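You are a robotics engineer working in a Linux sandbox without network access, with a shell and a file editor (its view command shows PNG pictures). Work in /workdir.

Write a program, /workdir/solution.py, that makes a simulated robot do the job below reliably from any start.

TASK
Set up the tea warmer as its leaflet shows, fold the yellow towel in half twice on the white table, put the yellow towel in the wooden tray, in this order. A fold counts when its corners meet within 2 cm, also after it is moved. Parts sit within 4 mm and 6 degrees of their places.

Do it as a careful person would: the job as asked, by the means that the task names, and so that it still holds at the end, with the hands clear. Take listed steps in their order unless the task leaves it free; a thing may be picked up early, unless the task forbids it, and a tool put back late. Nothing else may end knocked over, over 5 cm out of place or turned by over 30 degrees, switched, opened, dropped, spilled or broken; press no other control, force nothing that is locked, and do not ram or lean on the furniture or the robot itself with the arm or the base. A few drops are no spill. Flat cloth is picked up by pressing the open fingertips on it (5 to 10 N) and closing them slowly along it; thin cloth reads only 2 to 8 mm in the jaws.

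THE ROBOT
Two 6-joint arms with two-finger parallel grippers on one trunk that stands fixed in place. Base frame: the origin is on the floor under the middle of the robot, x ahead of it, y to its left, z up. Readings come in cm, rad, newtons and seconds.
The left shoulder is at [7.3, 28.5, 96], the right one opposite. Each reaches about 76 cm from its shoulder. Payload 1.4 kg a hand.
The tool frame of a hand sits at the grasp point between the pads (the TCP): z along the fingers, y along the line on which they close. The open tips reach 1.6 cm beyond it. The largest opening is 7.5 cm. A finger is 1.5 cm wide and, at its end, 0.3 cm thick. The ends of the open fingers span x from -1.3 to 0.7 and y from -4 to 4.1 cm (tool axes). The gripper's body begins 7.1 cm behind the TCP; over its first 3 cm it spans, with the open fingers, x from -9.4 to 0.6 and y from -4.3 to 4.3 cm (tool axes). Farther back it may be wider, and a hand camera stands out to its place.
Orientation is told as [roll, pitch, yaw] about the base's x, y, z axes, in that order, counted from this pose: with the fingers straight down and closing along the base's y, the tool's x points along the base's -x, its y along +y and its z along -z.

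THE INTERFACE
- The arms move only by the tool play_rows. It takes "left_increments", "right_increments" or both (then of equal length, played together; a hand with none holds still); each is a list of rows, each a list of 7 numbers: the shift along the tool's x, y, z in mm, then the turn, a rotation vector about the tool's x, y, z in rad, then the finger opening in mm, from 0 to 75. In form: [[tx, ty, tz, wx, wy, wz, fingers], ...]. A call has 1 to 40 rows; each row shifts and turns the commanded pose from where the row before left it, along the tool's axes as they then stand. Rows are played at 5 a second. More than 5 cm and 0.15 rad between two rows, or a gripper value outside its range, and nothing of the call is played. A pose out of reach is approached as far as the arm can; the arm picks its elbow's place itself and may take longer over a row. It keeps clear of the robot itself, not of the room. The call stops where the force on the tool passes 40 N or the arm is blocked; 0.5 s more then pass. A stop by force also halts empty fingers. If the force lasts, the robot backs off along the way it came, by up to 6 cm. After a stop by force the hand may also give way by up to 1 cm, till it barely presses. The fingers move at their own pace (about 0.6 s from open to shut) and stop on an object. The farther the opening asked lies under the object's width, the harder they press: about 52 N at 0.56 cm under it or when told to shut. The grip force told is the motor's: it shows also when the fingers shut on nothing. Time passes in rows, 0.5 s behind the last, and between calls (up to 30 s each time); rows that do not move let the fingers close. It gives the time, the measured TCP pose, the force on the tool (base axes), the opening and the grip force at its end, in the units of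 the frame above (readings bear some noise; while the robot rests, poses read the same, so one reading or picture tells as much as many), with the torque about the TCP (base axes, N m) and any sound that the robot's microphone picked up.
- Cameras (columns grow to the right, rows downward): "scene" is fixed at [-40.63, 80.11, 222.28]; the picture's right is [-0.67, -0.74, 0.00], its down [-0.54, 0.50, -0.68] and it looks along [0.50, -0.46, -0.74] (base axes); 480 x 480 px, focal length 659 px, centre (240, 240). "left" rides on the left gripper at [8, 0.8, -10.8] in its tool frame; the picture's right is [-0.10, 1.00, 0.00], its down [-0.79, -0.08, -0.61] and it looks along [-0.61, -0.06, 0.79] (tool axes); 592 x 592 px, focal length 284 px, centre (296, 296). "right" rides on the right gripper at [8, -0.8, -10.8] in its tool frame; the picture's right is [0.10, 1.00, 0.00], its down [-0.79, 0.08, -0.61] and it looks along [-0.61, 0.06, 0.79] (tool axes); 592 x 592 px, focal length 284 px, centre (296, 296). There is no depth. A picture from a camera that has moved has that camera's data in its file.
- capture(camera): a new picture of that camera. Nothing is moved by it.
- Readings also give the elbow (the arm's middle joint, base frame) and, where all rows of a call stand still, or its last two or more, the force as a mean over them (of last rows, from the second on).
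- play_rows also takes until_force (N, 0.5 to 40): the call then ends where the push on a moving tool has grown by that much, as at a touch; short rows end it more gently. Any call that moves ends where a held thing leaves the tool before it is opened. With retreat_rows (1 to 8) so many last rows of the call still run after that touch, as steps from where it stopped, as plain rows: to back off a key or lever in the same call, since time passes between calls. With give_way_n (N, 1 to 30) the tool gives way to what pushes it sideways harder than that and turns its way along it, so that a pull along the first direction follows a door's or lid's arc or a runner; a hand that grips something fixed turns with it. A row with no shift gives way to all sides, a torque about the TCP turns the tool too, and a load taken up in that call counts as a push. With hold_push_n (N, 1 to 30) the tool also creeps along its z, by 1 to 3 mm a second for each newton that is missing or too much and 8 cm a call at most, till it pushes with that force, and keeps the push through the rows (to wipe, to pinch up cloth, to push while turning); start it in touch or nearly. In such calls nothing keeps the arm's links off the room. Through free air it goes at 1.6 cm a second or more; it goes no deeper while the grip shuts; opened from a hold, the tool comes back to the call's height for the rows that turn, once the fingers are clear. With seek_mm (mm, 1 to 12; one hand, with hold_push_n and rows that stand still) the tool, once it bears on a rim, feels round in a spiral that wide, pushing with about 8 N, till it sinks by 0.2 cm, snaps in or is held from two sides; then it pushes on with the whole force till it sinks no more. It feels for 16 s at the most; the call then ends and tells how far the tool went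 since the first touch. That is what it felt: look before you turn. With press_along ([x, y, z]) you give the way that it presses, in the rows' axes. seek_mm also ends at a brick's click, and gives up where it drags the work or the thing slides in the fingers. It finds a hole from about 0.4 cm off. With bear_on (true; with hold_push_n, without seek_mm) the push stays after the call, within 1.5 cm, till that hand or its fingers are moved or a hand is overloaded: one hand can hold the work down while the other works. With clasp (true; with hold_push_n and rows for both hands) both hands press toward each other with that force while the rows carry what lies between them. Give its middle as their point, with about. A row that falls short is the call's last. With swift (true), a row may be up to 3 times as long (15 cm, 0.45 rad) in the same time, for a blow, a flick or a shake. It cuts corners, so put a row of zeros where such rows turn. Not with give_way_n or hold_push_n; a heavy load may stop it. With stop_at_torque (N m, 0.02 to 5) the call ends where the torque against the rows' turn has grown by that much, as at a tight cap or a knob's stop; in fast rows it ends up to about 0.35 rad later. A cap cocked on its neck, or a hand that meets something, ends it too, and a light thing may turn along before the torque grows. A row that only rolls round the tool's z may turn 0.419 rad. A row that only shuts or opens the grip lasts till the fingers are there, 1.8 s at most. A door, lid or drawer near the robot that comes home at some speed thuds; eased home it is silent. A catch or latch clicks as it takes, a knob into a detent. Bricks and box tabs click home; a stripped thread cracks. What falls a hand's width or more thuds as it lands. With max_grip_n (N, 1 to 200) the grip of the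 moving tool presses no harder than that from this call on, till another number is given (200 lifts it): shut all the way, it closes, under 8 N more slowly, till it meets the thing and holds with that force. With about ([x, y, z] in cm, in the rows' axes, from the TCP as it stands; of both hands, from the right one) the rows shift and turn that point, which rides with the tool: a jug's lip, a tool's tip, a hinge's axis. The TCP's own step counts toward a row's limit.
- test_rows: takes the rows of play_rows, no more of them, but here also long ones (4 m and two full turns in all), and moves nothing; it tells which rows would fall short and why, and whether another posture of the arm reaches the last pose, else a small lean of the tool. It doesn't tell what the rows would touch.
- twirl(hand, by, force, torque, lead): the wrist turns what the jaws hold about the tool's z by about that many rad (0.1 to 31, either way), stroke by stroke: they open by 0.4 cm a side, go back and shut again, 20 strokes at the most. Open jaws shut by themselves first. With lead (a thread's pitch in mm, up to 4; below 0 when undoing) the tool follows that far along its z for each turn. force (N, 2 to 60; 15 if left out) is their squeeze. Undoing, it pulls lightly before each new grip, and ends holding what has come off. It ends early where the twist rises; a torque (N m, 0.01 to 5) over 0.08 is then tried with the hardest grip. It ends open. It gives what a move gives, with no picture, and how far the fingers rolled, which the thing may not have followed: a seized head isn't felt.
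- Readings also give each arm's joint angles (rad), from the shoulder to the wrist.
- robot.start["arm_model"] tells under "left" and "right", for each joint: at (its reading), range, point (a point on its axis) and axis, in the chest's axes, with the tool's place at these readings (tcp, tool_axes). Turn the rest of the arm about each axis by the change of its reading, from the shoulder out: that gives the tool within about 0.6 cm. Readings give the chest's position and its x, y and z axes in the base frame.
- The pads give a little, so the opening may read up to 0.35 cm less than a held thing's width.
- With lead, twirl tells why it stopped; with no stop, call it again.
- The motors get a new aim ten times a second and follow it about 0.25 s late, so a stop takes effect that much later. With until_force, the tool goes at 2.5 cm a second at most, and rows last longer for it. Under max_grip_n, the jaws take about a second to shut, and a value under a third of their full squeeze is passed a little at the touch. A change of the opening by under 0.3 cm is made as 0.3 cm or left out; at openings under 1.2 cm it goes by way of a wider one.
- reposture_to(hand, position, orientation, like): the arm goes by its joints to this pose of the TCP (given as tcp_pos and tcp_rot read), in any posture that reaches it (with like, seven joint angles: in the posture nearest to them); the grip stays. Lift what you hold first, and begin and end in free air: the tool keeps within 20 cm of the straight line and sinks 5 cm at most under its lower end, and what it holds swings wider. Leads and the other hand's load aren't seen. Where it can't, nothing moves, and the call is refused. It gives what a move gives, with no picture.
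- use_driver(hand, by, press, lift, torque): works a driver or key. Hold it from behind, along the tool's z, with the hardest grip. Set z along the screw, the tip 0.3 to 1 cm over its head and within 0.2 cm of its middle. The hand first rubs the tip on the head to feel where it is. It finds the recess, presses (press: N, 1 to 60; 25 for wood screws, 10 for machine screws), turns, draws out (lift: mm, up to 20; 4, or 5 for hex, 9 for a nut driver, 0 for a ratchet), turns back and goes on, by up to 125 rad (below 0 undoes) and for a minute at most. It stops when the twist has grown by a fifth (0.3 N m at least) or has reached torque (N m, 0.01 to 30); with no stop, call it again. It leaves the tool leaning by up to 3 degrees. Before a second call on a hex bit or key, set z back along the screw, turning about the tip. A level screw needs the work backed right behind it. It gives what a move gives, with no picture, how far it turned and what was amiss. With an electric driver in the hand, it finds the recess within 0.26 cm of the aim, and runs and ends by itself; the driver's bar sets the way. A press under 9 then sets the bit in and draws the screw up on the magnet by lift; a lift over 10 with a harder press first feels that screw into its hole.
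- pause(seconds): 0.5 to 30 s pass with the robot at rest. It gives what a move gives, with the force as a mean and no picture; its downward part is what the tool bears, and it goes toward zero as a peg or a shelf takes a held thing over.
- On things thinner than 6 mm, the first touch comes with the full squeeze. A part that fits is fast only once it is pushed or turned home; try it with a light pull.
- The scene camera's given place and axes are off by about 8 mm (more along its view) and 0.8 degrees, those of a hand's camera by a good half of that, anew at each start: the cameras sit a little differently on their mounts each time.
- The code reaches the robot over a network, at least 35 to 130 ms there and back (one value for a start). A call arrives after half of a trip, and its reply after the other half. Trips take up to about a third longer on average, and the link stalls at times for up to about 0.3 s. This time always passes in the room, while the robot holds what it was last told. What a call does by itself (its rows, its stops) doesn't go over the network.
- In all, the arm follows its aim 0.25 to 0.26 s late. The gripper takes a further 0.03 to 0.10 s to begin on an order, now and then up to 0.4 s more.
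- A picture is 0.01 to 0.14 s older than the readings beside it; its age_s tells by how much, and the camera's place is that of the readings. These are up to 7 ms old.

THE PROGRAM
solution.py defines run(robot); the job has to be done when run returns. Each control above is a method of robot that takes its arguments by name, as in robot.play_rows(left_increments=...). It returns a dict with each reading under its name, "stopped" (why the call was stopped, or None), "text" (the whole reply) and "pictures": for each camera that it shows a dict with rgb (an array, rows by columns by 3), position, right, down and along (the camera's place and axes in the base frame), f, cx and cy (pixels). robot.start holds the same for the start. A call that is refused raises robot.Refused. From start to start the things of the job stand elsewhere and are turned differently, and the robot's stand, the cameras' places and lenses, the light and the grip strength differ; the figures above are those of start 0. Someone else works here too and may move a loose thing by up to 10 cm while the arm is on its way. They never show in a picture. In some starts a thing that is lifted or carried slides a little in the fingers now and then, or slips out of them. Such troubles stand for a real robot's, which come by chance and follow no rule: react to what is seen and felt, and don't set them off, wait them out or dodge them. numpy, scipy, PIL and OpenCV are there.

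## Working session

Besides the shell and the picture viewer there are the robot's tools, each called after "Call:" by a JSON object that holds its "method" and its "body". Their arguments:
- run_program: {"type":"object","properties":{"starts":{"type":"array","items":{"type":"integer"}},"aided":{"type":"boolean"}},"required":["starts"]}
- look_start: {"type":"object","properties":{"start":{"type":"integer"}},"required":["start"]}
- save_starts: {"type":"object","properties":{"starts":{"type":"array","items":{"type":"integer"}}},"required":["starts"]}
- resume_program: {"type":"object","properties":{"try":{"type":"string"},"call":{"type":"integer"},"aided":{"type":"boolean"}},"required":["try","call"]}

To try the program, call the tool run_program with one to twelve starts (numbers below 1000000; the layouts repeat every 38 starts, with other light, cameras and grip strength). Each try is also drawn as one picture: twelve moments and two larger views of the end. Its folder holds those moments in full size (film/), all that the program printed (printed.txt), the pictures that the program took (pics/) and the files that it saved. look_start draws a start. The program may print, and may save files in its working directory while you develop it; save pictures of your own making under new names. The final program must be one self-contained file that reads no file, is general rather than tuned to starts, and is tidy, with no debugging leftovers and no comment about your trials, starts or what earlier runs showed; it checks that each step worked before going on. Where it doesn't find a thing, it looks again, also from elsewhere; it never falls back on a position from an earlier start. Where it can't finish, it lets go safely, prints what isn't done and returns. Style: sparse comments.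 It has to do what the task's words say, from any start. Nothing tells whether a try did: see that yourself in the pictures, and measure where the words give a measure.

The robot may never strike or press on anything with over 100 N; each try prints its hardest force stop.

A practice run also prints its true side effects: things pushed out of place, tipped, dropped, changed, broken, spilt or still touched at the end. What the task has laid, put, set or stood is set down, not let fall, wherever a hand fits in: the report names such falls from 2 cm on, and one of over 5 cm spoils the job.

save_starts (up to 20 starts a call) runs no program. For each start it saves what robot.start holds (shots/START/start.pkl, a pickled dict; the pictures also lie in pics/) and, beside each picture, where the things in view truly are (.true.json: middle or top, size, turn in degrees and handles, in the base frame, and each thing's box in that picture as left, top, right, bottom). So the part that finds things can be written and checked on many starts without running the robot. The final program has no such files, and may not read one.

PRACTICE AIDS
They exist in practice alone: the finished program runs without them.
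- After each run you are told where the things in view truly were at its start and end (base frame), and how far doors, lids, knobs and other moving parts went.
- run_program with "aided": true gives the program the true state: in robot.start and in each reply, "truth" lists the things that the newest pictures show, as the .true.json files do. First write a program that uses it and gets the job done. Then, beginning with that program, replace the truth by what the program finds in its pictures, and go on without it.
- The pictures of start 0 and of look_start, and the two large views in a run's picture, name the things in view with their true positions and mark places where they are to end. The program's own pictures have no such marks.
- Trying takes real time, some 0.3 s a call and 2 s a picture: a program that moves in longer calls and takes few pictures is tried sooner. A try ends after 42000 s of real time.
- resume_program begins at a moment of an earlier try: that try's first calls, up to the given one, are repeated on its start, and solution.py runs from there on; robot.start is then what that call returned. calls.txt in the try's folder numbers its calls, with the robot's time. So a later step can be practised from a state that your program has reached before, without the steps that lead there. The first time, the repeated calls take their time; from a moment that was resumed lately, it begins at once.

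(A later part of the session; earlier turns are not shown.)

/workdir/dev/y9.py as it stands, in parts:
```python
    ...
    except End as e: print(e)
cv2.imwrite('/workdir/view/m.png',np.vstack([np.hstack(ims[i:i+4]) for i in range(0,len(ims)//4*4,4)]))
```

Call:
{"method": "run_program", "body": {"starts": [0,12,21,26,36,11,4,10,13,32,6,25], "aided": true}}

```text
start 0: the program ran to its end; ended at 533 s after 408 calls; force stops 0; side effects: none; picture: runs/092_start0/film.png
truly, at the start (base frame, cm): green tea warmer middle [54.0, -29.5, 76.5], turned -45.0 degrees; tealight middle [42.5, -33.0, 74.8], turned -90.0 degrees; cross grate middle [36.8, -40.8, 74.6], turned -44.0 degrees; green teapot middle [51.0, -53.8, 78.4], turned 178.0 degrees; ginger piece middle [42.6, -41.6, 74.8], turned -91.0 degrees; steel infuser middle [55.2, -42.9, 77.0], turned -95.0 degrees; blooming tea ball middle [38.7, -25.1, 76.0], turned -98.0 degrees; green teapot lid middle [35.3, -60.5, 75.9], turned 89.0 degrees; yellow towel middle [51.5, -2.1, 74.1], its own corners [[35.4, 16.2, 74.2], [36.6, -20.0, 74.3], [66.7, -19.9, 74.1], [65.5, 16.4, 74.1]], 100% lying open; white table top [56.5, -13.0, 74.0], turned -90.0 degrees; towel tray top [52.2, 27.4, 74.5], turned 0.0 degrees; little dish middle [38.7, -25.1, 74.6], turned -98.0 degrees; wooden tray middle [52.2, 27.4, 75.2], turned 0.0 degrees; gingerbread roof middle [31.5, -85.5, 75.2], turned 0.0 degrees; lower tree half middle [45.5, -81.1, 78.7], turned -90.0 degrees
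truly, at the end (base frame, cm): green tea warmer middle [54.0, -29.5, 76.5], turned -45.0 degrees; tealight middle [54.1, -29.6, 75.4], turned -121.0 degrees; cross grate middle [54.0, -29.4, 78.8], turned -45.0 degrees; green teapot middle [54.0, -29.7, 83.8], turned -135.0 degrees; green teapot lid middle [53.8, -29.5, 89.6], turned 110.0 degrees; yellow towel middle [52.2, 27.4, 75.0], its own corners [[43.8, 20.0, 75.2], [43.5, 20.4, 74.6], [42.8, 20.6, 74.7], [43.8, 21.0, 75.0]], 27% lying open; white table top [56.5, -13.0, 74.0], turned -90.0 degrees; towel tray top [52.2, 27.4, 74.5], turned 0.0 degrees; little dish middle [38.7, -25.1, 74.6], turned -98.0 degrees; wooden tray middle [52.2, 27.4, 75.2], turned 0.0 degrees
Stopped: the lid has shifted. Not done: make sure that the tea warmer still stands.

start 12: the program ran to its end; ended at 578 s after 434 calls; force stops 0; side effects: none; picture: runs/092_start12/film.png
truly, at the start (base frame, cm): green tea warmer middle [44.0, -24.5, 76.5], turned -45.0 degrees; tealight middle [32.3, -27.3, 74.8], turned -89.0 degrees; cross grate middle [28.0, -36.6, 74.6], turned -45.0 degrees; green teapot middle [41.5, -46.5, 78.4], turned 179.0 degrees; ginger piece middle [23.8, -34.6, 74.8], turned -93.0 degrees; steel infuser middle [43.0, -35.5, 77.0], turned -90.0 degrees; blooming tea ball middle [27.8, -19.6, 76.0], turned -93.0 degrees; green teapot lid middle [25.7, -55.0, 75.9], turned -112.0 degrees; yellow towel middle [41.5, 2.9, 74.1], its own corners [[25.4, 21.2, 74.2], [26.6, -15.0, 74.3], [56.7, -14.9, 74.1], [55.5, 21.4, 74.1]], 100% lying open; white table top [46.5, -8.0, 74.0], turned -90.0 degrees; towel tray top [44.8, 32.6, 74.5], turned 0.0 degrees; little dish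 middle [27.8, -19.6, 74.6], turned -93.0 degrees; teapot leaflet middle [63.9, -38.0, 85.4], turned -90.0 degrees; wooden tray middle [44.8, 32.6, 75.2], turned 0.0 degrees
truly, at the end (base frame, cm): green tea warmer middle [44.0, -24.5, 76.5], turned -45.0 degrees; tealight middle [44.1, -24.4, 75.4], turned -89.0 degrees; cross grate middle [44.0, -24.4, 78.8], turned -45.0 degrees; green teapot middle [44.0, -24.6, 83.8], turned -134.0 degrees; green teapot lid middle [44.1, -24.5, 89.6], turned -92.0 degrees; yellow towel middle [44.7, 33.3, 75.0], its own corners [[36.1, 26.7, 75.3], [36.3, 25.9, 74.6], [35.6, 26.0, 74.7], [36.3, 27.2, 75.0]], 28% lying open; white table top [46.5, -8.0, 74.0], turned -90.0 degrees; towel tray top [44.8, 32.6, 74.5], turned 0.0 degrees; wooden tray middle [44.8, 32.6, 75.2], turned 0.0 degrees; little dish middle [27.8, -19.6, 74.6], turned -93.0 degrees; teapot leaflet middle [63.9, -38.0, 85.4], turned -90.0 degrees; lower tree half middle [35.5, -76.1, 78.7], turned -90.0 degrees
Stopped: the lid has shifted. Not done: make sure that the tea warmer still stands.

start 21: the program ran to its end; ended at 713 s after 482 calls; force stops 0; side effects: none; picture: runs/092_start21/film.png
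truly, at the start (base frame, cm): green tea warmer middle [44.0, -34.5, 76.5], turned -45.0 degrees; tealight middle [30.9, -38.8, 74.8], turned -85.0 degrees; cross grate middle [28.5, -45.0, 74.6], turned -45.0 degrees; green teapot middle [43.1, -58.6, 78.4], turned 177.0 degrees; ginger piece middle [23.2, -43.4, 74.8], turned -89.0 degrees; steel infuser middle [43.0, -45.5, 77.0], turned -90.0 degrees; blooming tea ball middle [26.4, -30.9, 76.0], turned -97.0 degrees; green teapot lid middle [22.2, -63.9, 75.9], turned -162.0 degrees; yellow towel middle [41.5, -7.1, 74.1], its own corners [[25.4, 11.2, 74.2], [26.6, -25.0, 74.3], [56.7, -24.9, 74.1], [55.5, 11.4, 74.1]], 100% lying open; white table top [46.5, -18.0, 74.0], turned -90.0 degrees; towel tray top [40.1, 22.3, 74.5], turned -1.0 degrees; little dish middle [26.4, -30.9, 74.6], turned -97.0 degrees; teapot leaflet middle [63.9, -48.0, 85.4], turned -90.0 degrees; wooden tray middle [40.1, 22.3, 75.2], turned -1.0 degrees
truly, at the end (base frame, cm): green tea warmer middle [44.0, -34.5, 76.5], turned -45.0 degrees; tealight middle [44.0, -34.5, 75.4], turned -36.0 degrees; cross grate middle [43.9, -34.5, 78.8], turned -45.0 degrees; green teapot middle [43.9, -34.6, 83.8], turned -134.0 degrees; green teapot lid middle [43.7, -34.5, 89.6], turned -132.0 degrees; yellow towel middle [41.0, 22.7, 74.9], its own corners [[32.3, 16.5, 75.4], [32.9, 15.0, 74.6], [32.3, 15.3, 74.8], [32.4, 15.6, 75.1]], 27% lying open; white table top [46.5, -18.0, 74.0], turned -90.0 degrees; towel tray top [40.1, 22.1, 74.5], turned -1.0 degrees; little dish middle [26.4, -30.9, 74.6], turned -97.0 degrees; wooden tray middle [40.1, 22.1, 75.2], turned -1.0 degrees; teapot leaflet middle [63.9, -48.0, 85.4], turned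 -90.0 degrees
Stopped: the teapot has shifted. Not done: make sure that the tea warmer still stands.

start 26: the program ran to its end; ended at 870 s after 716 calls; force stops 0; side effects: none; picture: runs/092_start26/film.png
truly, at the start (base frame, cm): green tea warmer middle [56.6, -32.8, 76.5], turned -90.0 degrees; tealight middle [44.8, -34.7, 74.8], turned 80.0 degrees; cross grate middle [37.5, -50.4, 74.6], turned -46.0 degrees; green teapot middle [53.9, -57.0, 78.4], turned 180.0 degrees; ginger piece middle [43.0, -27.4, 74.8], turned 122.0 degrees; steel infuser middle [58.2, -44.5, 77.0], turned -84.0 degrees; blooming tea ball middle [36.4, -35.4, 76.0], turned -115.0 degrees; green teapot lid middle [37.9, -66.0, 75.9], turned -155.0 degrees; yellow towel middle [51.5, -7.1, 74.1], its own corners [[35.4, 11.2, 74.2], [36.6, -25.0, 74.3], [66.7, -24.9, 74.1], [65.5, 11.4, 74.1]], 100% lying open; white table top [56.5, -18.0, 74.0], turned -90.0 degrees; towel tray top [54.1, 23.6, 74.5], turned 0.0 degrees; little dish middle [36.4, -35.4, 74.6], turned -115.0 degrees; wooden tray middle [54.1, 23.6, 75.2], turned 0.0 degrees
truly, at the end (base frame, cm): green tea warmer middle [56.6, -32.8, 76.5], turned -90.0 degrees; tealight middle [56.5, -32.8, 75.4], turned 80.0 degrees; cross grate middle [56.6, -32.9, 78.8], turned -90.0 degrees; green teapot middle [56.6, -32.9, 83.8], turned 180.0 degrees; steel infuser middle [56.6, -32.8, 85.4], turned -125.0 degrees; green teapot lid middle [56.7, -32.8, 89.6], turned -135.0 degrees; yellow towel middle [35.2, -7.8, 71.3], its own corners [[30.1, 10.8, 62.4], [30.4, -21.6, 59.2], [44.2, -27.1, 74.1], [48.3, 8.2, 74.1]], 60% lying open; white table top [56.5, -18.0, 74.0], turned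 -90.0 degrees; little dish middle [36.4, -35.4, 74.6], turned -115.0 degrees; wooden tray middle [54.1, 23.6, 75.2], turned 0.0 degrees
Stopped: cannot gather the towel. Not done: fold the towel in half; fold it in half again; put the towel in the tray; make sure that the tea warmer still stands.

start 36: the program ran to its end; ended at 339 s after 250 calls; force stops 0; side effects: none; picture: runs/092_start36/film.png
truly, at the start (base frame, cm): green tea warmer middle [49.0, -24.5, 76.5], turned -45.0 degrees; tealight middle [36.9, -28.2, 74.8], turned -84.0 degrees; cross grate middle [32.0, -41.7, 74.6], turned -48.0 degrees; green teapot middle [51.9, -51.5, 78.4], turned 82.0 degrees; ginger piece middle [31.6, -27.0, 74.8], turned -76.0 degrees; steel infuser middle [48.5, -35.6, 77.0], turned -89.0 degrees; blooming tea ball middle [33.2, -20.1, 76.0], turned -82.0 degrees; green teapot lid middle [32.7, -57.7, 75.9], turned -88.0 degrees; yellow towel middle [46.5, 2.9, 74.1], its own corners [[30.4, 21.2, 74.2], [31.6, -15.0, 74.3], [61.7, -14.9, 74.1], [60.5, 21.4, 74.1]], 100% lying open; white table top [51.5, -8.0, 74.0], turned -90.0 degrees; towel tray top [44.3, 32.8, 74.5], turned 2.0 degrees; little dish middle [33.2, -20.1, 74.6], turned -82.0 degrees; wooden tray middle [44.3, 32.8, 75.2], turned 2.0 degrees; teapot leaflet middle [68.9, -38.0, 85.4], turned -90.0 degrees
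truly, at the end (base frame, cm): green tea warmer middle [49.0, -24.5, 76.5], turned -45.0 degrees; tealight middle [49.0, -24.5, 75.4], turned -84.0 degrees; cross grate middle [49.0, -24.4, 78.8], turned -45.0 degrees; green teapot middle [49.0, -24.6, 83.8], turned -134.0 degrees; ginger piece middle [48.4, -26.0, 80.7], turned -78.0 degrees; steel infuser middle [48.8, -24.4, 85.4], turned -39.0 degrees; blooming tea ball middle [48.7, -24.5, 84.4], turned -83.0 degrees; green teapot lid middle [48.7, -24.3, 89.6], turned -67.0 degrees; yellow towel middle [46.5, 2.9, 74.1], its own corners [[30.4, 21.2, 74.2], [31.6, -15.0, 74.3], [61.7, -14.9, 74.1], [60.5, 21.4, 74.1]], 100% lying open; white table top [51.5, -8.0, 74.0], turned -90.0 degrees; towel tray top [44.3, 32.8, 74.5], turned 2.0 degrees; wooden tray middle [44.3, 32.8, 75.2], turned 2.0 degrees; little dish middle [33.2, -20.1, 74.6], turned -82.0 degrees; lower tree half middle [40.5, -76.1, 78.7], turned -90.0 degrees; teapot leaflet middle [68.9, -38.0, 85.4], turned -90.0 degrees
Stopped: cannot find the lid. Not done: set up the tea warmer; fold the towel in half; fold it in half again; put the towel in the tray; make sure that the tea warmer still stands.

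start 11: the program ran to its end; ended at 562 s after 476 calls; force stops 0; side effects: none; picture: runs/092_start11/film.png
truly, at the start (base frame, cm): green tea warmer middle [44.0, -19.5, 76.5], turned -45.0 degrees; tealight middle [37.9, -31.7, 74.8], turned -74.0 degrees; cross grate middle [27.9, -30.7, 74.6], turned -36.0 degrees; green teapot middle [43.2, -45.3, 78.4], turned -175.0 degrees; ginger piece middle [24.6, -0.9, 74.8], turned 162.0 degrees; steel infuser middle [49.0, -32.6, 77.0], turned -64.0 degrees; blooming tea ball middle [26.6, -15.7, 76.0], turned -91.0 degrees; green teapot lid middle [26.5, -48.2, 75.9], turned -22.0 degrees; yellow towel middle [41.5, 7.9, 74.1], its own corners [[25.4, 26.2, 74.2], [26.6, -10.0, 74.3], [56.7, -9.9, 74.1], [55.5, 26.4, 74.1]], 100% lying open; white table top [46.5, -3.0, 74.0], turned -90.0 degrees; towel tray top [41.5, 38.5, 74.5], turned 0.0 degrees; lower tree half middle [35.5, -71.1, 78.7], turned -90.0 degrees; gingerbread fence middle [30.5, -75.5, 76.9], turned -90.0 degrees; little dish middle [26.6, -15.7, 74.6], turned -91.0 degrees; gingerbread roof middle [21.5, -75.5, 75.2], turned 0.0 degrees; wooden tray middle [41.5, 38.5, 75.2], turned 0.0 degrees
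truly, at the end (base frame, cm): green tea warmer middle [44.0, -19.5, 76.5], turned -45.0 degrees; tealight middle [44.1, -19.5, 75.4], turned -68.0 degrees; cross grate middle [44.1, -19.4, 78.8], turned -45.0 degrees; green teapot middle [44.0, -19.6, 83.8], turned -134.0 degrees; steel infuser middle [43.8, -19.6, 85.4], turned -62.0 degrees; green teapot lid middle [43.9, -19.6, 89.6], turned -12.0 degrees; yellow towel middle [43.1, 39.5, 75.1], its own corners [[34.0, 33.5, 75.4], [35.1, 31.8, 74.6], [34.4, 31.9, 74.7], [34.9, 32.8, 75.0]], 26% lying open; white table top [46.5, -3.0, 74.0], turned -90.0 degrees; towel tray top [41.5, 38.4, 74.5], turned 0.0 degrees; wooden tray middle [41.5, 38.4, 75.2], turned 0.0 degrees; little dish middle [26.6, -15.7, 74.6], turned -91.0 degrees; lower tree half middle [35.5, -71.1, 78.7], turned -90.0 degrees; teapot leaflet middle [63.9, -33.0, 85.4], turned -90.0 degrees; gingerbread wall middle [40.5, -75.5, 78.4], turned -90.0 degrees; biscuit rack middle [38.0, -75.5, 74.8], turned -90.0 degrees

start 4: the program ran to its end; ended at 558 s after 391 calls; force stops 0; side effects: none; picture: runs/092_start4/film.png
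truly, at the start (base frame, cm): green tea warmer middle [54.0, -14.5, 76.5], turned -45.0 degrees; tealight middle [41.6, -17.5, 74.8], turned -96.0 degrees; cross grate middle [37.8, -30.6, 74.6], turned -51.0 degrees; green teapot middle [53.9, -37.0, 78.4], turned 180.0 degrees; ginger piece middle [36.6, -18.6, 74.8], turned -87.0 degrees; steel infuser middle [56.0, -26.6, 77.0], turned -89.0 degrees; blooming tea ball middle [38.9, -8.6, 76.0], turned -93.0 degrees; green teapot lid middle [37.6, -45.8, 75.9], turned -163.0 degrees; yellow towel middle [51.5, 12.9, 74.1], its own corners [[35.4, 31.2, 74.2], [36.6, -5.0, 74.3], [66.7, -4.9, 74.1], [65.5, 31.4, 74.1]], 100% lying open; white table top [56.5, 2.0, 74.0], turned -90.0 degrees; towel tray top [54.6, 43.7, 74.5], turned -1.0 degrees; little dish middle [38.9, -8.6, 74.6], turned -93.0 degrees; teapot leaflet middle [73.9, -28.0, 85.4], turned -90.0 degrees; wooden tray middle [54.6, 43.7, 75.2], turned -1.0 degrees
truly, at the end (base frame, cm): green tea warmer middle [54.0, -14.5, 76.5], turned -45.0 degrees; tealight middle [54.0, -14.6, 75.4], turned -96.0 degrees; cross grate middle [54.0, -14.4, 78.8], turned -45.0 degrees; green teapot middle [53.9, -14.8, 83.8], turned -134.0 degrees; green teapot lid middle [54.0, -14.5, 89.6], turned -143.0 degrees; yellow towel middle [56.0, 45.1, 75.0], its own corners [[49.4, 36.2, 75.3], [49.4, 36.2, 74.6], [48.6, 36.1, 74.7], [49.2, 37.0, 75.0]], 27% lying open; white table top [56.5, 2.0, 74.0], turned -90.0 degrees; towel tray top [54.7, 43.8, 74.5], turned -1.0 degrees; wooden tray middle [54.7, 43.8, 75.2], turned -1.0 degrees; lower tree half middle [45.5, -66.1, 78.7], turned -90.0 degrees; gingerbread roof middle [31.5, -70.5, 75.2], turned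 0.0 degrees; gingerbread fence middle [40.5, -70.5, 76.9], turned -90.0 degrees; little dish middle [38.9, -8.6, 74.6], turned -93.0 degrees; gingerbread wall middle [50.5, -70.5, 78.4], turned -90.0 degrees; biscuit rack middle [48.0, -70.5, 74.8], turned -90.0 degrees
Stopped: the lid has shifted. Not done: make sure that the tea warmer still stands.

start 10: the program ran to its end; ended at 693 s after 513 calls; force stops 0; side effects: none; picture: runs/092_start10/film.png
truly, at the start (base frame, cm): green tea warmer middle [54.0, -34.5, 76.5], turned -45.0 degrees; tealight middle [52.3, -66.4, 74.8], turned -24.0 degrees; cross grate middle [37.8, -47.4, 74.6], turned -47.0 degrees; green teapot middle [53.9, -57.0, 78.4], turned 180.0 degrees; ginger piece middle [35.3, -41.1, 74.8], turned -75.0 degrees; steel infuser middle [53.0, -45.5, 77.0], turned -90.0 degrees; blooming tea ball middle [39.6, -29.0, 76.0], turned -98.0 degrees; green teapot lid middle [35.9, -65.1, 75.9], turned 93.0 degrees; yellow towel middle [51.5, -7.1, 74.1], its own corners [[35.4, 11.2, 74.2], [36.6, -25.0, 74.3], [66.7, -24.9, 74.1], [65.5, 11.4, 74.1]], 100% lying open; white table top [56.5, -18.0, 74.0], turned -90.0 degrees; towel tray top [49.3, 23.6, 74.5], turned -1.0 degrees; wooden tray middle [49.3, 23.6, 75.2], turned -1.0 degrees; little dish middle [39.6, -29.0, 74.6], turned -98.0 degrees
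truly, at the end (base frame, cm): green tea warmer middle [54.0, -34.5, 76.5], turned -45.0 degrees; tealight middle [54.0, -34.5, 75.4], turned -34.0 degrees; cross grate middle [54.2, -34.5, 78.8], turned -45.0 degrees; green teapot middle [54.0, -34.7, 83.8], turned -134.0 degrees; green teapot lid middle [54.0, -34.6, 89.6], turned 113.0 degrees; yellow towel middle [48.9, 24.2, 75.0], its own corners [[40.3, 16.8, 75.3], [40.8, 16.5, 74.6], [40.2, 16.7, 74.7], [40.4, 17.7, 75.0]], 26% lying open; white table top [56.5, -18.0, 74.0], turned -90.0 degrees; towel tray top [49.3, 23.7, 74.5], turned -1.0 degrees; little dish middle [39.6, -29.0, 74.6], turned -98.0 degrees; wooden tray middle [49.3, 23.7, 75.2], turned -1.0 degrees

start 13: the program ran to its end; ended at 499 s after 370 calls; force stops 0; side effects: none; picture: runs/092_start13/film.png
truly, at the start (base frame, cm): green tea warmer middle [54.0, -19.5, 76.5], turned -45.0 degrees; tealight middle [40.2, -24.3, 74.8], turned -95.0 degrees; cross grate middle [38.3, -31.8, 74.6], turned -50.0 degrees; green teapot middle [53.0, -46.6, 78.4], turned -178.0 degrees; ginger piece middle [35.0, -22.1, 74.8], turned -93.0 degrees; steel infuser middle [55.3, -31.0, 77.0], turned -90.0 degrees; blooming tea ball middle [38.6, -15.0, 76.0], turned -94.0 degrees; green teapot lid middle [35.9, -48.6, 75.9], turned -42.0 degrees; yellow towel middle [51.5, 7.9, 74.1], its own corners [[35.4, 26.2, 74.2], [36.6, -10.0, 74.3], [66.7, -9.9, 74.1], [65.5, 26.4, 74.1]], 100% lying open; white table top [56.5, -3.0, 74.0], turned -90.0 degrees; towel tray top [50.3, 37.4, 74.5], turned 0.0 degrees; little dish middle [38.6, -15.0, 74.6], turned -94.0 degrees; gingerbread roof middle [31.5, -75.5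, 75.2], turned 0.0 degrees; lower tree half middle [45.5, -71.1, 78.7], turned -90.0 degrees; gingerbread fence middle [40.5, -75.5, 76.9], turned -90.0 degrees; wooden tray middle [50.3, 37.4, 75.2], turned 0.0 degrees
truly, at the end (base frame, cm): green tea warmer middle [54.0, -19.5, 76.5], turned -45.0 degrees; tealight middle [54.1, -19.5, 75.4], turned -85.0 degrees; cross grate middle [54.0, -19.4, 78.8], turned -45.0 degrees; green teapot middle [54.0, -19.6, 83.8], turned -135.0 degrees; green teapot lid middle [54.1, -19.4, 89.6], turned -32.0 degrees; yellow towel middle [50.4, 38.0, 75.0], its own corners [[42.4, 30.4, 75.3], [42.6, 29.6, 74.6], [41.6, 30.4, 74.7], [42.5, 31.2, 75.0]], 27% lying open; white table top [56.5, -3.0, 74.0], turned -90.0 degrees; towel tray top [50.3, 37.4, 74.5], turned 0.0 degrees; wooden tray middle [50.3, 37.4, 75.2], turned 0.0 degrees; little dish middle [38.6, -15.0, 74.6], turned -94.0 degrees; lower tree half middle [45.5, -71.1, 78.7], turned -90.0 degrees; gingerbread roof middle [31.5, -75.5, 75.2], turned 0.0 degrees; gingerbread fence middle [40.5, -75.5, 76.9], turned -90.0 degrees
Stopped: the lid has shifted. Not done: make sure that the tea warmer still stands.

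start 32: the program ran to its end; ended at 593 s after 429 calls; force stops 0; side effects: none; picture: runs/092_start32/film.png
truly, at the start (base frame, cm): green tea warmer middle [59.0, -29.5, 76.5], turned -45.0 degrees; tealight middle [46.8, -34.4, 74.8], turned -60.0 degrees; cross grate middle [44.0, -43.0, 74.6], turned -45.0 degrees; green teapot middle [57.7, -51.6, 78.4], turned -180.0 degrees; ginger piece middle [38.2, -16.1, 74.8], turned 153.0 degrees; steel infuser middle [58.0, -40.5, 77.0], turned -90.0 degrees; blooming tea ball middle [42.1, -25.3, 76.0], turned -87.0 degrees; green teapot lid middle [41.2, -58.3, 75.9], turned -90.0 degrees; yellow towel middle [56.5, -2.1, 74.1], its own corners [[40.4, 16.2, 74.2], [41.6, -20.0, 74.3], [71.7, -19.9, 74.1], [70.5, 16.4, 74.1]], 100% lying open; white table top [61.5, -13.0, 74.0], turned -90.0 degrees; towel tray top [54.9, 27.6, 74.5], turned 2.0 degrees; little dish middle [42.1, -25.3, 74.6], turned -87.0 degrees; wooden tray middle [54.9, 27.6, 75.2], turned 2.0 degrees
truly, at the end (base frame, cm): green tea warmer middle [59.0, -29.5, 76.5], turned -45.0 degrees; tealight middle [59.1, -29.5, 75.4], turned -40.0 degrees; cross grate middle [58.9, -29.5, 78.8], turned -45.0 degrees; green teapot middle [59.0, -29.6, 83.8], turned -134.0 degrees; green teapot lid middle [59.2, -29.5, 89.6], turned -71.0 degrees; yellow towel middle [54.3, 28.1, 75.1], its own corners [[45.9, 21.1, 75.4], [46.0, 20.8, 74.6], [45.4, 21.0, 74.8], [46.0, 21.3, 75.0]], 26% lying open; white table top [61.5, -13.0, 74.0], turned -90.0 degrees; towel tray top [54.9, 27.8, 74.5], turned 1.0 degrees; little dish middle [42.1, -25.3, 74.6], turned -87.0 degrees; wooden tray middle [54.9, 27.8, 75.2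], turned 1.0 degrees

start 6: the program ran to its end; ended at 380 s after 309 calls; force stops 0; side effects: none; picture: runs/092_start6/film.png
truly, at the start (base frame, cm): green tea warmer middle [49.0, -29.5, 76.5], turned -45.0 degrees; tealight middle [36.2, -63.8, 74.8], turned 31.0 degrees; cross grate middle [34.0, -43.0, 74.6], turned -45.0 degrees; green teapot middle [48.0, -51.3, 78.4], turned -180.0 degrees; ginger piece middle [30.5, -33.8, 74.8], turned -55.0 degrees; steel infuser middle [48.0, -40.5, 77.0], turned -90.0 degrees; blooming tea ball middle [32.3, -24.4, 76.0], turned -113.0 degrees; green teapot lid middle [32.8, -55.5, 75.9], turned -96.0 degrees; yellow towel middle [46.5, -2.1, 74.1], its own corners [[30.4, 16.2, 74.2], [31.6, -20.0, 74.3], [61.7, -19.9, 74.1], [60.5, 16.4, 74.1]], 100% lying open; white table top [51.5, -13.0, 74.0], turned -90.0 degrees; towel tray top [41.7, 28.1, 74.5], turned 3.0 degrees; little dish middle [32.3, -24.4, 74.6], turned -113.0 degrees; teapot leaflet middle [68.9, -43.0, 85.4], turned -90.0 degrees; wooden tray middle [41.7, 28.1, 75.2], turned 3.0 degrees
truly, at the end (base frame, cm): green tea warmer middle [49.0, -29.5, 76.5], turned -45.0 degrees; tealight middle [49.1, -29.5, 75.4], turned 51.0 degrees; cross grate middle [49.0, -29.4, 78.8], turned -45.0 degrees; green teapot middle [49.1, -29.6, 83.8], turned -135.0 degrees; ginger piece middle [49.0, -29.5, 80.7], turned -54.0 degrees; steel infuser middle [49.2, -29.4, 85.4], turned -41.0 degrees; blooming tea ball middle [49.1, -29.5, 84.4], turned -113.0 degrees; green teapot lid middle [49.1, -29.4, 89.6], turned -76.0 degrees; yellow towel middle [46.5, -2.1, 74.1], its own corners [[30.4, 16.2, 74.2], [31.6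, -20.0, 74.3], [61.7, -19.9, 74.1], [60.5, 16.4, 74.1]], 100% lying open; white table top [51.5, -13.0, 74.0], turned -90.0 degrees; towel tray top [41.7, 28.1, 74.5], turned 3.0 degrees; little dish middle [32.3, -24.4, 74.6], turned -113.0 degrees; wooden tray middle [41.7, 28.1, 75.2], turned 3.0 degrees; teapot leaflet middle [68.9, -43.0, 85.4], turned -90.0 degrees
Stopped: cannot find the lid. Not done: set up the tea warmer; fold the towel in half; fold it in half again; put the towel in the tray; make sure that the tea warmer still stands.

start 25: the program ran to its end; ended at 217 s after 166 calls; force stops 0; side effects: none; picture: runs/092_start25/film.png
truly, at the start (base frame, cm): green tea warmer middle [49.0, -19.5, 76.5], turned -45.0 degrees; tealight middle [32.9, -24.7, 74.8], turned -106.0 degrees; cross grate middle [32.4, -32.1, 74.6], turned -38.0 degrees; green teapot middle [48.9, -42.0, 78.4], turned 180.0 degrees; ginger piece middle [44.6, -53.3, 74.8], turned -104.0 degrees; steel infuser middle [50.6, -31.0, 77.0], turned -87.0 degrees; blooming tea ball middle [30.7, -16.9, 76.0], turned -85.0 degrees; green teapot lid middle [27.8, -50.5, 75.9], turned -32.0 degrees; yellow towel middle [46.5, 7.9, 74.1], its own corners [[30.4, 26.2, 74.2], [31.6, -10.0, 74.3], [61.7, -9.9, 74.1], [60.5, 26.4, 74.1]], 100% lying open; white table top [51.5, -3.0, 74.0], turned -90.0 degrees; towel tray top [46.3, 38.0, 74.5], turned -3.0 degrees; little dish middle [30.7, -16.9, 74.6], turned -85.0 degrees; teapot leaflet middle [68.9, -33.0, 85.4], turned -90.0 degrees
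truly, at the end (base frame, cm): green tea warmer middle [49.0, -19.5, 76.5], turned -45.0 degrees; tealight middle [49.1, -19.4, 75.4], turned -98.0 degrees; cross grate middle [49.0, -19.5, 78.8], turned -45.0 degrees; green teapot middle [49.1, -19.6, 83.8], turned -135.0 degrees; steel infuser middle [50.6, -31.0, 77.0], turned -87.0 degrees; blooming tea ball middle [30.7, -16.9, 76.0], turned -85.0 degrees; green teapot lid middle [27.8, -50.5, 75.9], turned -32.0 degrees; yellow towel middle [46.5, 7.9, 74.1], its own corners [[30.4, 26.2, 74.2], [31.6, -10.0, 74.3], [61.7, -9.9, 74.1], [60.5, 26.4, 74.1]], 100% lying open; white table top [51.5, -3.0, 74.0], turned -90.0 degrees; towel tray top [46.3, 38.0, 74.5], turned -3.0 degrees; wooden tray middle [46.3, 38.0, 75.2], turned -3.0 degrees; little dish middle [30.7, -16.9, 74.6], turned -85.0 degrees; lower tree half middle [40.5, -71.1, 78.7], turned -90.0 degrees; gingerbread fence middle [35.5, -75.5, 76.9], turned -90.0 degrees; gingerbread roof middle [26.5, -75.5, 75.2], turned 0.0 degrees; gingerbread wall middle [45.5, -75.5, 78.4], turned -90.0 degrees
Stopped: cannot find the ginger. Not done: set up the tea warmer; fold the towel in half; fold it in half again; put the towel in the tray; make sure that the tea warmer still stands.
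```

```bash
cd /workdir; for d in runs/092_*; do echo "== ${d#runs/}"; grep -E "^(TRUTH)" $d/dev.txt | tail -1; grep -E "^!|SLIPPED|LOST|Failed|Error" $d/dev.txt | cut -c1-90 | tr '\n' ';'; echo; grep -E "^RESULT (held|fold1|fold2|turned|end|in tray|strip|folded|!|  flat)" $d/dev.txt | sed 's/^RESULT //; s/  */ /g; s/\[ /[/g; s/ \]/]/g; s/\(strip \[[^]]*\]\).*/\1/; s/span.*//' | cut -c1-110; done
```

```text
== 092_start0
TRUTH teali:0.1,-0.1,0.0 | grate:0.0,0.1,-0.0 y0 | teapo:0.1,-0.1,-0.0 y0 | ginge:-0.1,-0.1,0.0 | infus:-0.1,-0.2,0.0 | ball:-0.2,-0.1,0.3 t2 | lid:-0.2,0.0,0.1
! unseen lid;! unseen lid;! unseen lid;    raise Failed('the %s has shifted' % name);<run_path>.Failed: the lid has shifted;
held [0.17, 0.2] seen [-0.3 -0.2] true [0.5 0.3] 
strip [15.2 34.5]
fold1 # 327 0-3 [0. 0.9 -1.8] 1-2 [-0.1 0.7] top 3.6
folded [15.1 18.1]
fold2 # 355 0-3 [0. -0.3 0.3] 1-2 [-0.2 0.7] flap [-0.2 0.6] max 1.2 top 4.0
turned # 375 0-3 [-0.3 0. 0.3] 1-2 [0.7 0.2] flap [0.5 0.2] max 1.1 top 3.1
in tray 0.68 0.0
end # 399 0-3 [0. -1. 0.2] 1-2 [0.7 -0.2] flap [0.65 0.] max 1.3 top 4.0
== 092_start10
TRUTH teali:0.0,0.0,0.0 | grate:0.2,0.0,-0.0 y0 | teapo:0.1,-0.1,-0.0 y1 | ginge:0.1,0.1,0.0 | infus:0.0,0.0,0.0 | ball:-0.2,-0.1,0.3 | lid:0.0,-0.1,0.1
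! not seated teapot;! not seated teapot;! unseen teapot;
held [0.19, 0.19] seen [0.4 -0.3] true [1.1 -0.6] 
strip [15.1 33.6]
fold1 # 405 0-3 [0.1 0.2 -1.3] 1-2 [-0.1 0.6] top 3.2
folded [14.3 17.7]
fold2 # 458 0-3 [-0.1 -0.6 0.3] 1-2 [-0.1 0.7] flap [-0.7 -0.35] max 1.4 top 3.6
turned # 480 0-3 [-0.6 0.2 0.4] 1-2 [0.7 0.] flap [-0.25 0.8] max 1.5 top 3.0
in tray 0.68 0.0
end # 505 0-3 [-0.1 -0.9 0.3] 1-2 [0.6 -0.2] flap [-0.15 0.65] max 1.3 top 2.7
== 092_start11
TRUTH teali:0.1,0.0,0.0 | grate:0.1,0.1,-0.0 y0 | teapo:0.1,0.0,-0.0 y1 | ginge:0.4,0.0,0.0 | infus:-0.2,-0.1,0.0 | ball:-0.1,0.0,0.3 t7 | lid:-0.1,-0.1,0.1
! not seated teapot;
held [0.2, 0.2] seen [0.1 -0.3] true [0.8 -0.5] 
strip [15.3 33.4]
fold1 # 389 0-3 [-0.1 0.5 -2.2] 1-2 [0. 0.7] top 3.3
folded [14.6 17.7]
fold2 # 428 0-3 [0. -0.4 0.4] 1-2 [-0.1 0.7] flap [-0.55 -0.05] max 1.1 top 3.7
turned # 447 0-3 [-0.4 0. 0.4] 1-2 [0.7 0.] flap [-0.05 0.6] max 1.2 top 3.5
in tray 0.67 0.0
end # 470 0-3 [-0.9 0.7 0.4] 1-2 [0.7 -0.1] flap [-0.3 1.3] max 2.2 top 3.5
== 092_start12
TRUTH teali:0.1,0.1,0.0 | grate:0.0,0.1,-0.0 y0 | teapo:0.1,0.0,-0.0 y1 | ginge:2.9,-1.7,0.0 t180 | infus:0.1,0.1,0.0 | ball:0.1,0.0,0.3 t1 | lid:0.1,0.0,0.1
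! not seated teapot;! not seated teapot;    raise Failed('the %s has shifted' % name);<run_path>.Failed: the lid has shifted;
held [0.17, 0.17] seen [0.2 -0.5] true [0.6 -0.4] 
strip [15.3 33.8]
fold1 # 358 0-3 [-0.1 0.6 -2.2] 1-2 [-0.2 0.7] top 3.5
folded [14.9 18.]
fold2 # 386 0-3 [-0.3 -0.3 0.3] 1-2 [-0.1 0.6] flap [-0.5 0.35] max 1.1 top 3.6
turned # 406 0-3 [-0.2 0.2 0.3] 1-2 [0.7 0.] flap [0.35 0.5] max 1.1 top 3.7
in tray 0.69 0.0
end # 429 0-3 [-0.2 -0.5 0.3] 1-2 [0.7 -0.1] flap [0.25 1.] max 1.4 top 3.1
== 092_start13
TRUTH teali:0.1,0.0,0.0 | grate:0.0,0.1,-0.0 y0 | teapo:0.1,0.0,-0.0 y0 | ginge:-3.1,0.1,0.0 t180 | infus:0.1,0.1,0.0 | ball:-0.1,0.0,0.3 t3 | lid:0.1,0.1,0.1
! unseen teapot;    raise Failed('the %s has shifted' % name);<run_path>.Failed: the lid has shifted;
held [0.18, 0.21] seen [0.1 0.] true [1.3 -0.3] 
strip [15.1 33.7]
fold1 # 291 0-3 [0.2 0.5 -2.4] 1-2 [0.3 0.6] top 3.7
folded [15.1 18.2]
fold2 # 320 0-3 [0.1 -0.5 0.2] 1-2 [0.3 0.6] flap [-0.5 0.45] max 1.1 top 4.2
turned # 339 0-3 [-0.5 -0.1 0.3] 1-2 [0.6 -0.3] flap [0.45 0.5] max 1.1 top 4.0
in tray 0.69 0.0
end # 363 0-3 [-0.1 -0.8 0.3] 1-2 [1. -0.8] flap [0.35 0.8] max 1.7 top 4.5
== 092_start21
TRUTH teali:0.0,0.0,0.0 | grate:-0.1,0.0,-0.0 y0 | teapo:0.0,0.0,-0.0 y1 | ginge:1.4,-1.3,0.0 | infus:-0.2,0.1,0.0 | ball:-0.2,0.0,0.3 t7 | lid:-0.3,0.0,0.1
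    raise Failed('the %s has shifted' % name);<run_path>.Failed: the teapot has shifted;
held [0.0, 0.18] seen [inf -0.7] true [-2.2 -0.3] 
 flattened [29.6 29.] 0.8
! towel moved
held [0.18, 0.18] seen [0.3 -0.3] true [0.3 -0.3] 
strip [15.2 33.9]
fold1 # 374 0-3 [0. 0.2 -2.] 1-2 [-0.1 0.4] top 3.2
folded [14.9 17.7]
fold2 # 434 0-3 [-0.6 -0.1 0.4] 1-2 [-0.1 0.4] flap [-0.25 -0.15] max 1.0 top 3.4
turned # 454 0-3 [-0.1 0.6 0.4] 1-2 [0.4 0.2] flap [-0.15 0.3] max 1.0 top 3.0
in tray 0.68 0.0
end # 478 0-3 [-0.1 0.9 0.3] 1-2 [0.6 -0.3] flap [-0.25 0.9] max 1.8 top 3.0
== 092_start25
TRUTH teali:0.1,0.1,0.0 | grate:0.0,0.0,-0.0 y0 | teapo:0.2,0.0,-0.0 y0
   SLIPPED ginger;    raise Failed('cannot find the ' + ', '.join(thing.name for thing in self.missing()));<run_path>.Failed: cannot find the ginger;
== 092_start26
TRUTH teali:-0.1,0.0,0.0 | grate:0.0,-0.1,-0.0 y0 | teapo:0.2,-0.1,-0.0 y0 | ginge:-0.1,0.1,0.0 | infus:0.0,0.0,0.0 | ball:-0.2,0.0,0.3 t1 | lid:0.1,0.0,0.1
! not seated teapot;! not seated teapot;! not seated teapot;! not seated teapot;    raise Failed('cannot gather the towel');<run_path>.Failed: cannot gather the towel;
held [0.17, 0.2] seen [1.5 -0.2] true [1.1 -0.2] 
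 flattened [25.5 26.2] 0.7
held [0.2, 0.2] seen [4.6 3.4] true [6.4 5.1] 
 flattened [17.8 18.5] 1.7
held [0.17, 0.0] seen [inf 1.] true [4.4 0.1] 
 flattened [19. 17.3] 0.9
held [0.17, 0.0] seen [inf inf] true [5. 3.9] 
 flattened [18.1 15.3] 0.7
held [0.0, 0.0] seen [0.9 inf] true [1.6 3.4] 
 flattened [18.2 13.8] 0.7
== 092_start32
TRUTH teali:0.1,0.0,0.0 | grate:-0.1,0.0,-0.0 y0 | teapo:0.1,0.0,-0.0 y1 | ginge:-0.2,0.2,0.0 | infus:0.1,-0.1,0.0 | ball:-0.2,-0.1,0.3 t7 | lid:0.2,0.0,0.1
! unseen lid;
held [0.19, 0.19] seen [0.2 -0.1] true [0.8 0.1] 
strip [15.1 33.8]
fold1 # 321 0-3 [-0.2 0.8 -2.5] 1-2 [0.1 0.6] top 4.4
folded [15.5 17.9]
fold2 # 361 0-3 [-0.4 -0.5 0.5] 1-2 [0.2 0.6] flap [-0.2 0.25] max 1.2 top 4.1
turned # 397 0-3 [-0.4 0.4 0.4] 1-2 [0.6 -0.3] flap [0. 0.85] max 1.6 top 3.0
in tray 0.66 0.0
end # 421 0-3 [-0.1 -0.2 0.4] 1-2 [0.6 -0.2] flap [0.25 0.3] max 0.9 top 3.5
== 092_start36
TRUTH teali:0.0,0.0,0.0 | grate:0.0,0.1,-0.0 y0 | teapo:0.1,0.0,-0.0 y1 | ginge:-0.6,-1.5,0.0 | infus:-0.1,0.0,0.0 | ball:-0.2,-0.1,0.3
! unseen lid;! unseen lid;! unseen lid;! not seated lid;    raise Failed('cannot find the ' + ', '.join(thing.name for thing in self.missing()));<run_path>.Failed: cannot find the lid;
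== 092_start4
TRUTH teali:0.0,-0.1,0.0 | grate:0.0,0.1,-0.0 y0 | teapo:0.0,-0.2,-0.0 y1 | ginge:0.2,-0.1,0.0 | infus:0.1,-0.1,0.0 | ball:-0.1,-0.1,0.3 t6 | lid:0.0,0.0,0.1
    raise Failed('the %s has shifted' % name);<run_path>.Failed: the lid has shifted;
held [0.18, 0.18] seen [0. -0.3] true [1.2 -0.7] 
strip [15.2 34.7]
fold1 # 293 0-3 [0.1 0.2 -1.8] 1-2 [-1. 0.4] top 3.0
folded [14.8 17.8]
fold2 # 343 0-3 [0. -0.1 0.4] 1-2 [-0.8 0.5] flap [0. 0.5] max 1.0 top 3.7
turned # 362 0-3 [-0.1 -0.1 0.3] 1-2 [0.6 0.8] flap [0.45 0.05] max 1.0 top 3.5
in tray 0.67 0.0
end # 386 0-3 [0.2 -0.8 0.3] 1-2 [0.8 0.1] flap [0.3 0.45] max 1.1 top 4.4
== 092_start6
TRUTH teali:0.1,0.0,0.0 | grate:0.0,0.1,-0.0 y0 | teapo:0.2,0.0,-0.0 y0 | ginge:0.0,0.0,0.0 | infus:0.2,0.1,0.0 | ball:0.1,0.0,0.3 t5
! not seated teapot;! unseen lid;! unseen lid;! unseen lid;! not seated lid;    raise Failed('cannot find the ' + ', '.join(thing.name for thing in self.missing()));<run_path>.Failed: cannot find the lid;
```

```bash
cd /workdir && sed -n '/== step lid/,$p' runs/092_start36/dev.txt | cut -c1-170 | head -56 | tail -34; ls runs/092_start36/ov_2[0-3]*
```

```text
  #189 capture {'camera': 'right'} 0.6s
     met lid:0.93/83  
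  #190 t237 r n30 [ 48.89 -24.52  94.66] [ -1. -15.   4.] F [-1.2, -0.3, -0.8] w 2.07 23.3    6.1s
   travel right [ 48.88 -24.5   94.37] 0 height 94.4 miss [ 0.03  0.1  -0.24]
  #191 capture {'camera': 'right'} 0.6s
     met warme:0.51/71 teapo:0.95/136 lid:0.60/68 infus:1.00/78 lost ['grate']
  #192 t238 r n2 [ 49.02 -24.46  93.74] [ -1. -15.   3.] F [0.5, 0.1, -0.4] w 2.07 23.1    1.1s
  #193 capture {'camera': 'right'} 0.5s
     met warme:0.51/77 grate:0.56/9 teapo:0.94/144 lid:0.61/72 infus:1.00/69  
   hover [ 0.24 -0.14  2.1   0.    0.98]
  #194 t239 r n2 [ 48.82 -24.39  92.82] [ -1. -14.   3.] F [0.2, 0.3, -0.5] w 2.07 23.1    1.0s
  #195 capture {'camera': 'right'} 0.6s
     met warme:0.55/78 teapo:0.94/156 lid:0.68/63 infus:0.78/40  
   hover [ 0.25 -0.08  1.12  0.    0.84]
  #196 t240 r n1 [ 48.63 -24.36  92.64] [ -0. -13.   3.] F [-1.6, -0.3, -0.9] w 2.07 22.8    1.0s
  #197 t242 r n4 [ 48.58 -24.3   93.1 ] [ -0. -13.   3.] F [0.7, 0.4, 0.8] w 2.07 23.3    1.4s
  #198 capture {'camera': 'right'} 0.6s
     met warme:0.58/77 teapo:0.92/144 lid:0.66/62 infus:0.91/35  
   hover [-0.02 -0.    1.4   0.    0.43]
  #199 t244 r n5 [ 48.67 -24.24  91.82] [  0. -13.   3.] F [-0.2, -0.2, 0.0] w 2.07 23.3 {'until_force': 7}   4.8s
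  #200 capture {'camera': 'right'} 0.5s
     wide lid 0.57 0.55
     met warme:0.67/81 grate:0.45/11 teapo:0.92/169 lid:0.55/60 infus:0.91/22  
   down [0.08 0.18 0.19 0.   0.57] drop 0.0 None
  #201 t246 r n2 [ 48.67 -24.32  91.78] [  0. -13.   3.] F [-0.2, 0.5, 0.3] w 2.88 0.1    1.8s
  #202 t247 r n5 [ 48.64 -24.29  96.58] [  0. -13.   3.] F [-0.5, 0.1, -1.2] w 2.88 0.0    1.1s
  #203 capture {'camera': 'right'} 0.6s
     wide lid 0.55 0.6
     met warme:0.54/63 teapo:0.95/139 lid:0.54/48  
! unseen lid
  #204 t249 r n5 [ 51.19 -23.9  100.15] [ -0. -16.   3.] F [-1.6, -0.1, -0.8] w 2.88 0.0    1.2s
   travel right [ 51.23 -24.   100.13] 0 height 100.1 miss [ 0.03 -0.02 -0.01]
  #205 capture {'camera': 'right'} 0.5s
     wide lid 0.5 0.5
runs/092_start36/ov_200.jpg
runs/092_start36/ov_203.jpg
runs/092_start36/ov_205.jpg
runs/092_start36/ov_207.jpg
runs/092_start36/ov_209.jpg
runs/092_start36/ov_211.jpg
runs/092_start36/ov_213.jpg
runs/092_start36/ov_215.jpg
runs/092_start36/ov_217.jpg
runs/092_start36/ov_219.jpg
runs/092_start36/ov_221.jpg
runs/092_start36/ov_223.jpg
runs/092_start36/ov_225.jpg
runs/092_start36/ov_227.jpg
runs/092_start36/ov_229.jpg
runs/092_start36/ov_231.jpg
runs/092_start36/ov_233.jpg
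runs/092_start36/ov_235.jpg
runs/092_start36/ov_237.jpg
runs/092_start36/ov_239.jpg
```

```bash
cd /workdir && cat > tools/ov.py <<'E'
"""ov.py cols w crop run:call,call ... -> view/m.png (edge overlays)"""
import sys,glob,cv2,numpy as np
cols,w=int(sys.argv[1]),int(sys.argv[2]); c=list(map(int,sys.argv[3].split(',')))
ims=[]
for a in sys.argv[4:]:
    run,sel=a.split(':'); fs=sorted(glob.glob(f'/workdir/runs/{run}/ov_*.jpg')); by={int(f[-7:-4]):f for f in fs}; ks=sorted(by)
    for s in sel.split(','):
        for k in ([k for k in ks if int(s.split('-')[0])<=k<=int(s.split('-')[1])] if '-' in s[1:] else [ks[int(s)] if s[0]=='-' else min(ks,key=lambda k:abs(k-int(s)))]):
            im=cv2.imread(by[k])[c[1]:c[3],c[0]:c[2]]; im=cv2.resize(im,None,fx=w/im.shape[1],fy=w/im.shape[1],interpolation=cv2.INTER_CUBIC)
            cv2.putText(im,f'{run} #{k}',(3,13),0,.45,(0,0,255),1,16); ims.append(im)
ims+=[ims[0]*0]*(-len(ims)%cols)
cv2.imwrite('/workdir/view/m.png',np.vstack([np.hstack(ims[i:i+cols]) for i in range(0,len(ims),cols)]))
E
python tools/ov.py 4 440 146,80,446,400 092_start36:200,203,205,207 092_start0:-3,-2 092_start12:-1 092_start21:-1; for s in 0 12 4 13 21; do echo $s; sed -n '/state3/,$p' runs/092_start$s/dev.txt | grep -E "met|PLACED|wide" | cut -c1-120; done
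```

```text
0
     met warme:0.97/33 grate:0.75/4 teapo:1.00/10 teali:1.00/3 tray:1.00/22 lost ['infuser']
   PLACED teapot [ 0.11 -0.21  0.04  0.68  0.27]
     met warme:0.97/34 grate:0.75/4 teapo:1.00/10 teali:1.00/3 tray:1.00/22 lost ['infuser']
     wide infuser 0.16 0.17
     met warme:1.00/10 teapo:0.87/110 lid:0.23/39 lost ['infuser']
     wide teapot 0.09 0.77
     wide infuser 0.35 0.19
     wide lid 0.29 0.29
     met teapo:0.76/213 lost ['warmer', 'lid', 'infuser']
12
     met warme:0.96/53 grate:0.67/6 teapo:0.87/30 lid:1.00/24 lost ['infuser']
   PLACED teapot [ 0.12 -0.03 -0.02  1.05  0.35]
     met warme:0.98/51 grate:0.67/6 teapo:0.80/30 lid:1.00/25 lost ['infuser']
   PLACED lid [ 0.35 -0.75  0.08  0.    1.96]
4
     met warme:0.89/53 grate:0.71/7 teapo:0.83/30 lid:0.86/7 lost ['infuser']
   PLACED teapot [ 0.05 -0.14  0.04  1.16  0.27]
     met warme:0.85/53 teapo:0.83/30 lid:1.00/6 lost ['infuser']
   PLACED lid [ 0.66 -1.86  0.1   0.    0.16]
13
     wide infuser 0.09 0.12
     met warme:0.94/49 grate:0.83/6 lid:1.00/7 lost ['teapot', 'infuser']
     wide infuser 0.02 0.03
     met teapo:0.99/100 lid:0.74/43 lost ['infuser']
   PLACED teapot [ 0.07 -0.08  0.02  0.29  0.18]
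     wide infuser 0.01 0.02
     met teapo:0.99/102 lid:0.77/47 lost ['infuser']
   PLACED lid [ 2.94 -4.41  0.02  0.    1.1 ]
21
     met warme:0.92/53 grate:0.88/8 teapo:0.84/37 lid:0.80/10 infus:0.45/11 tray:1.00/4  
   PLACED teapot [  0.15  -0.06   0.   -34.96   0.32]
```

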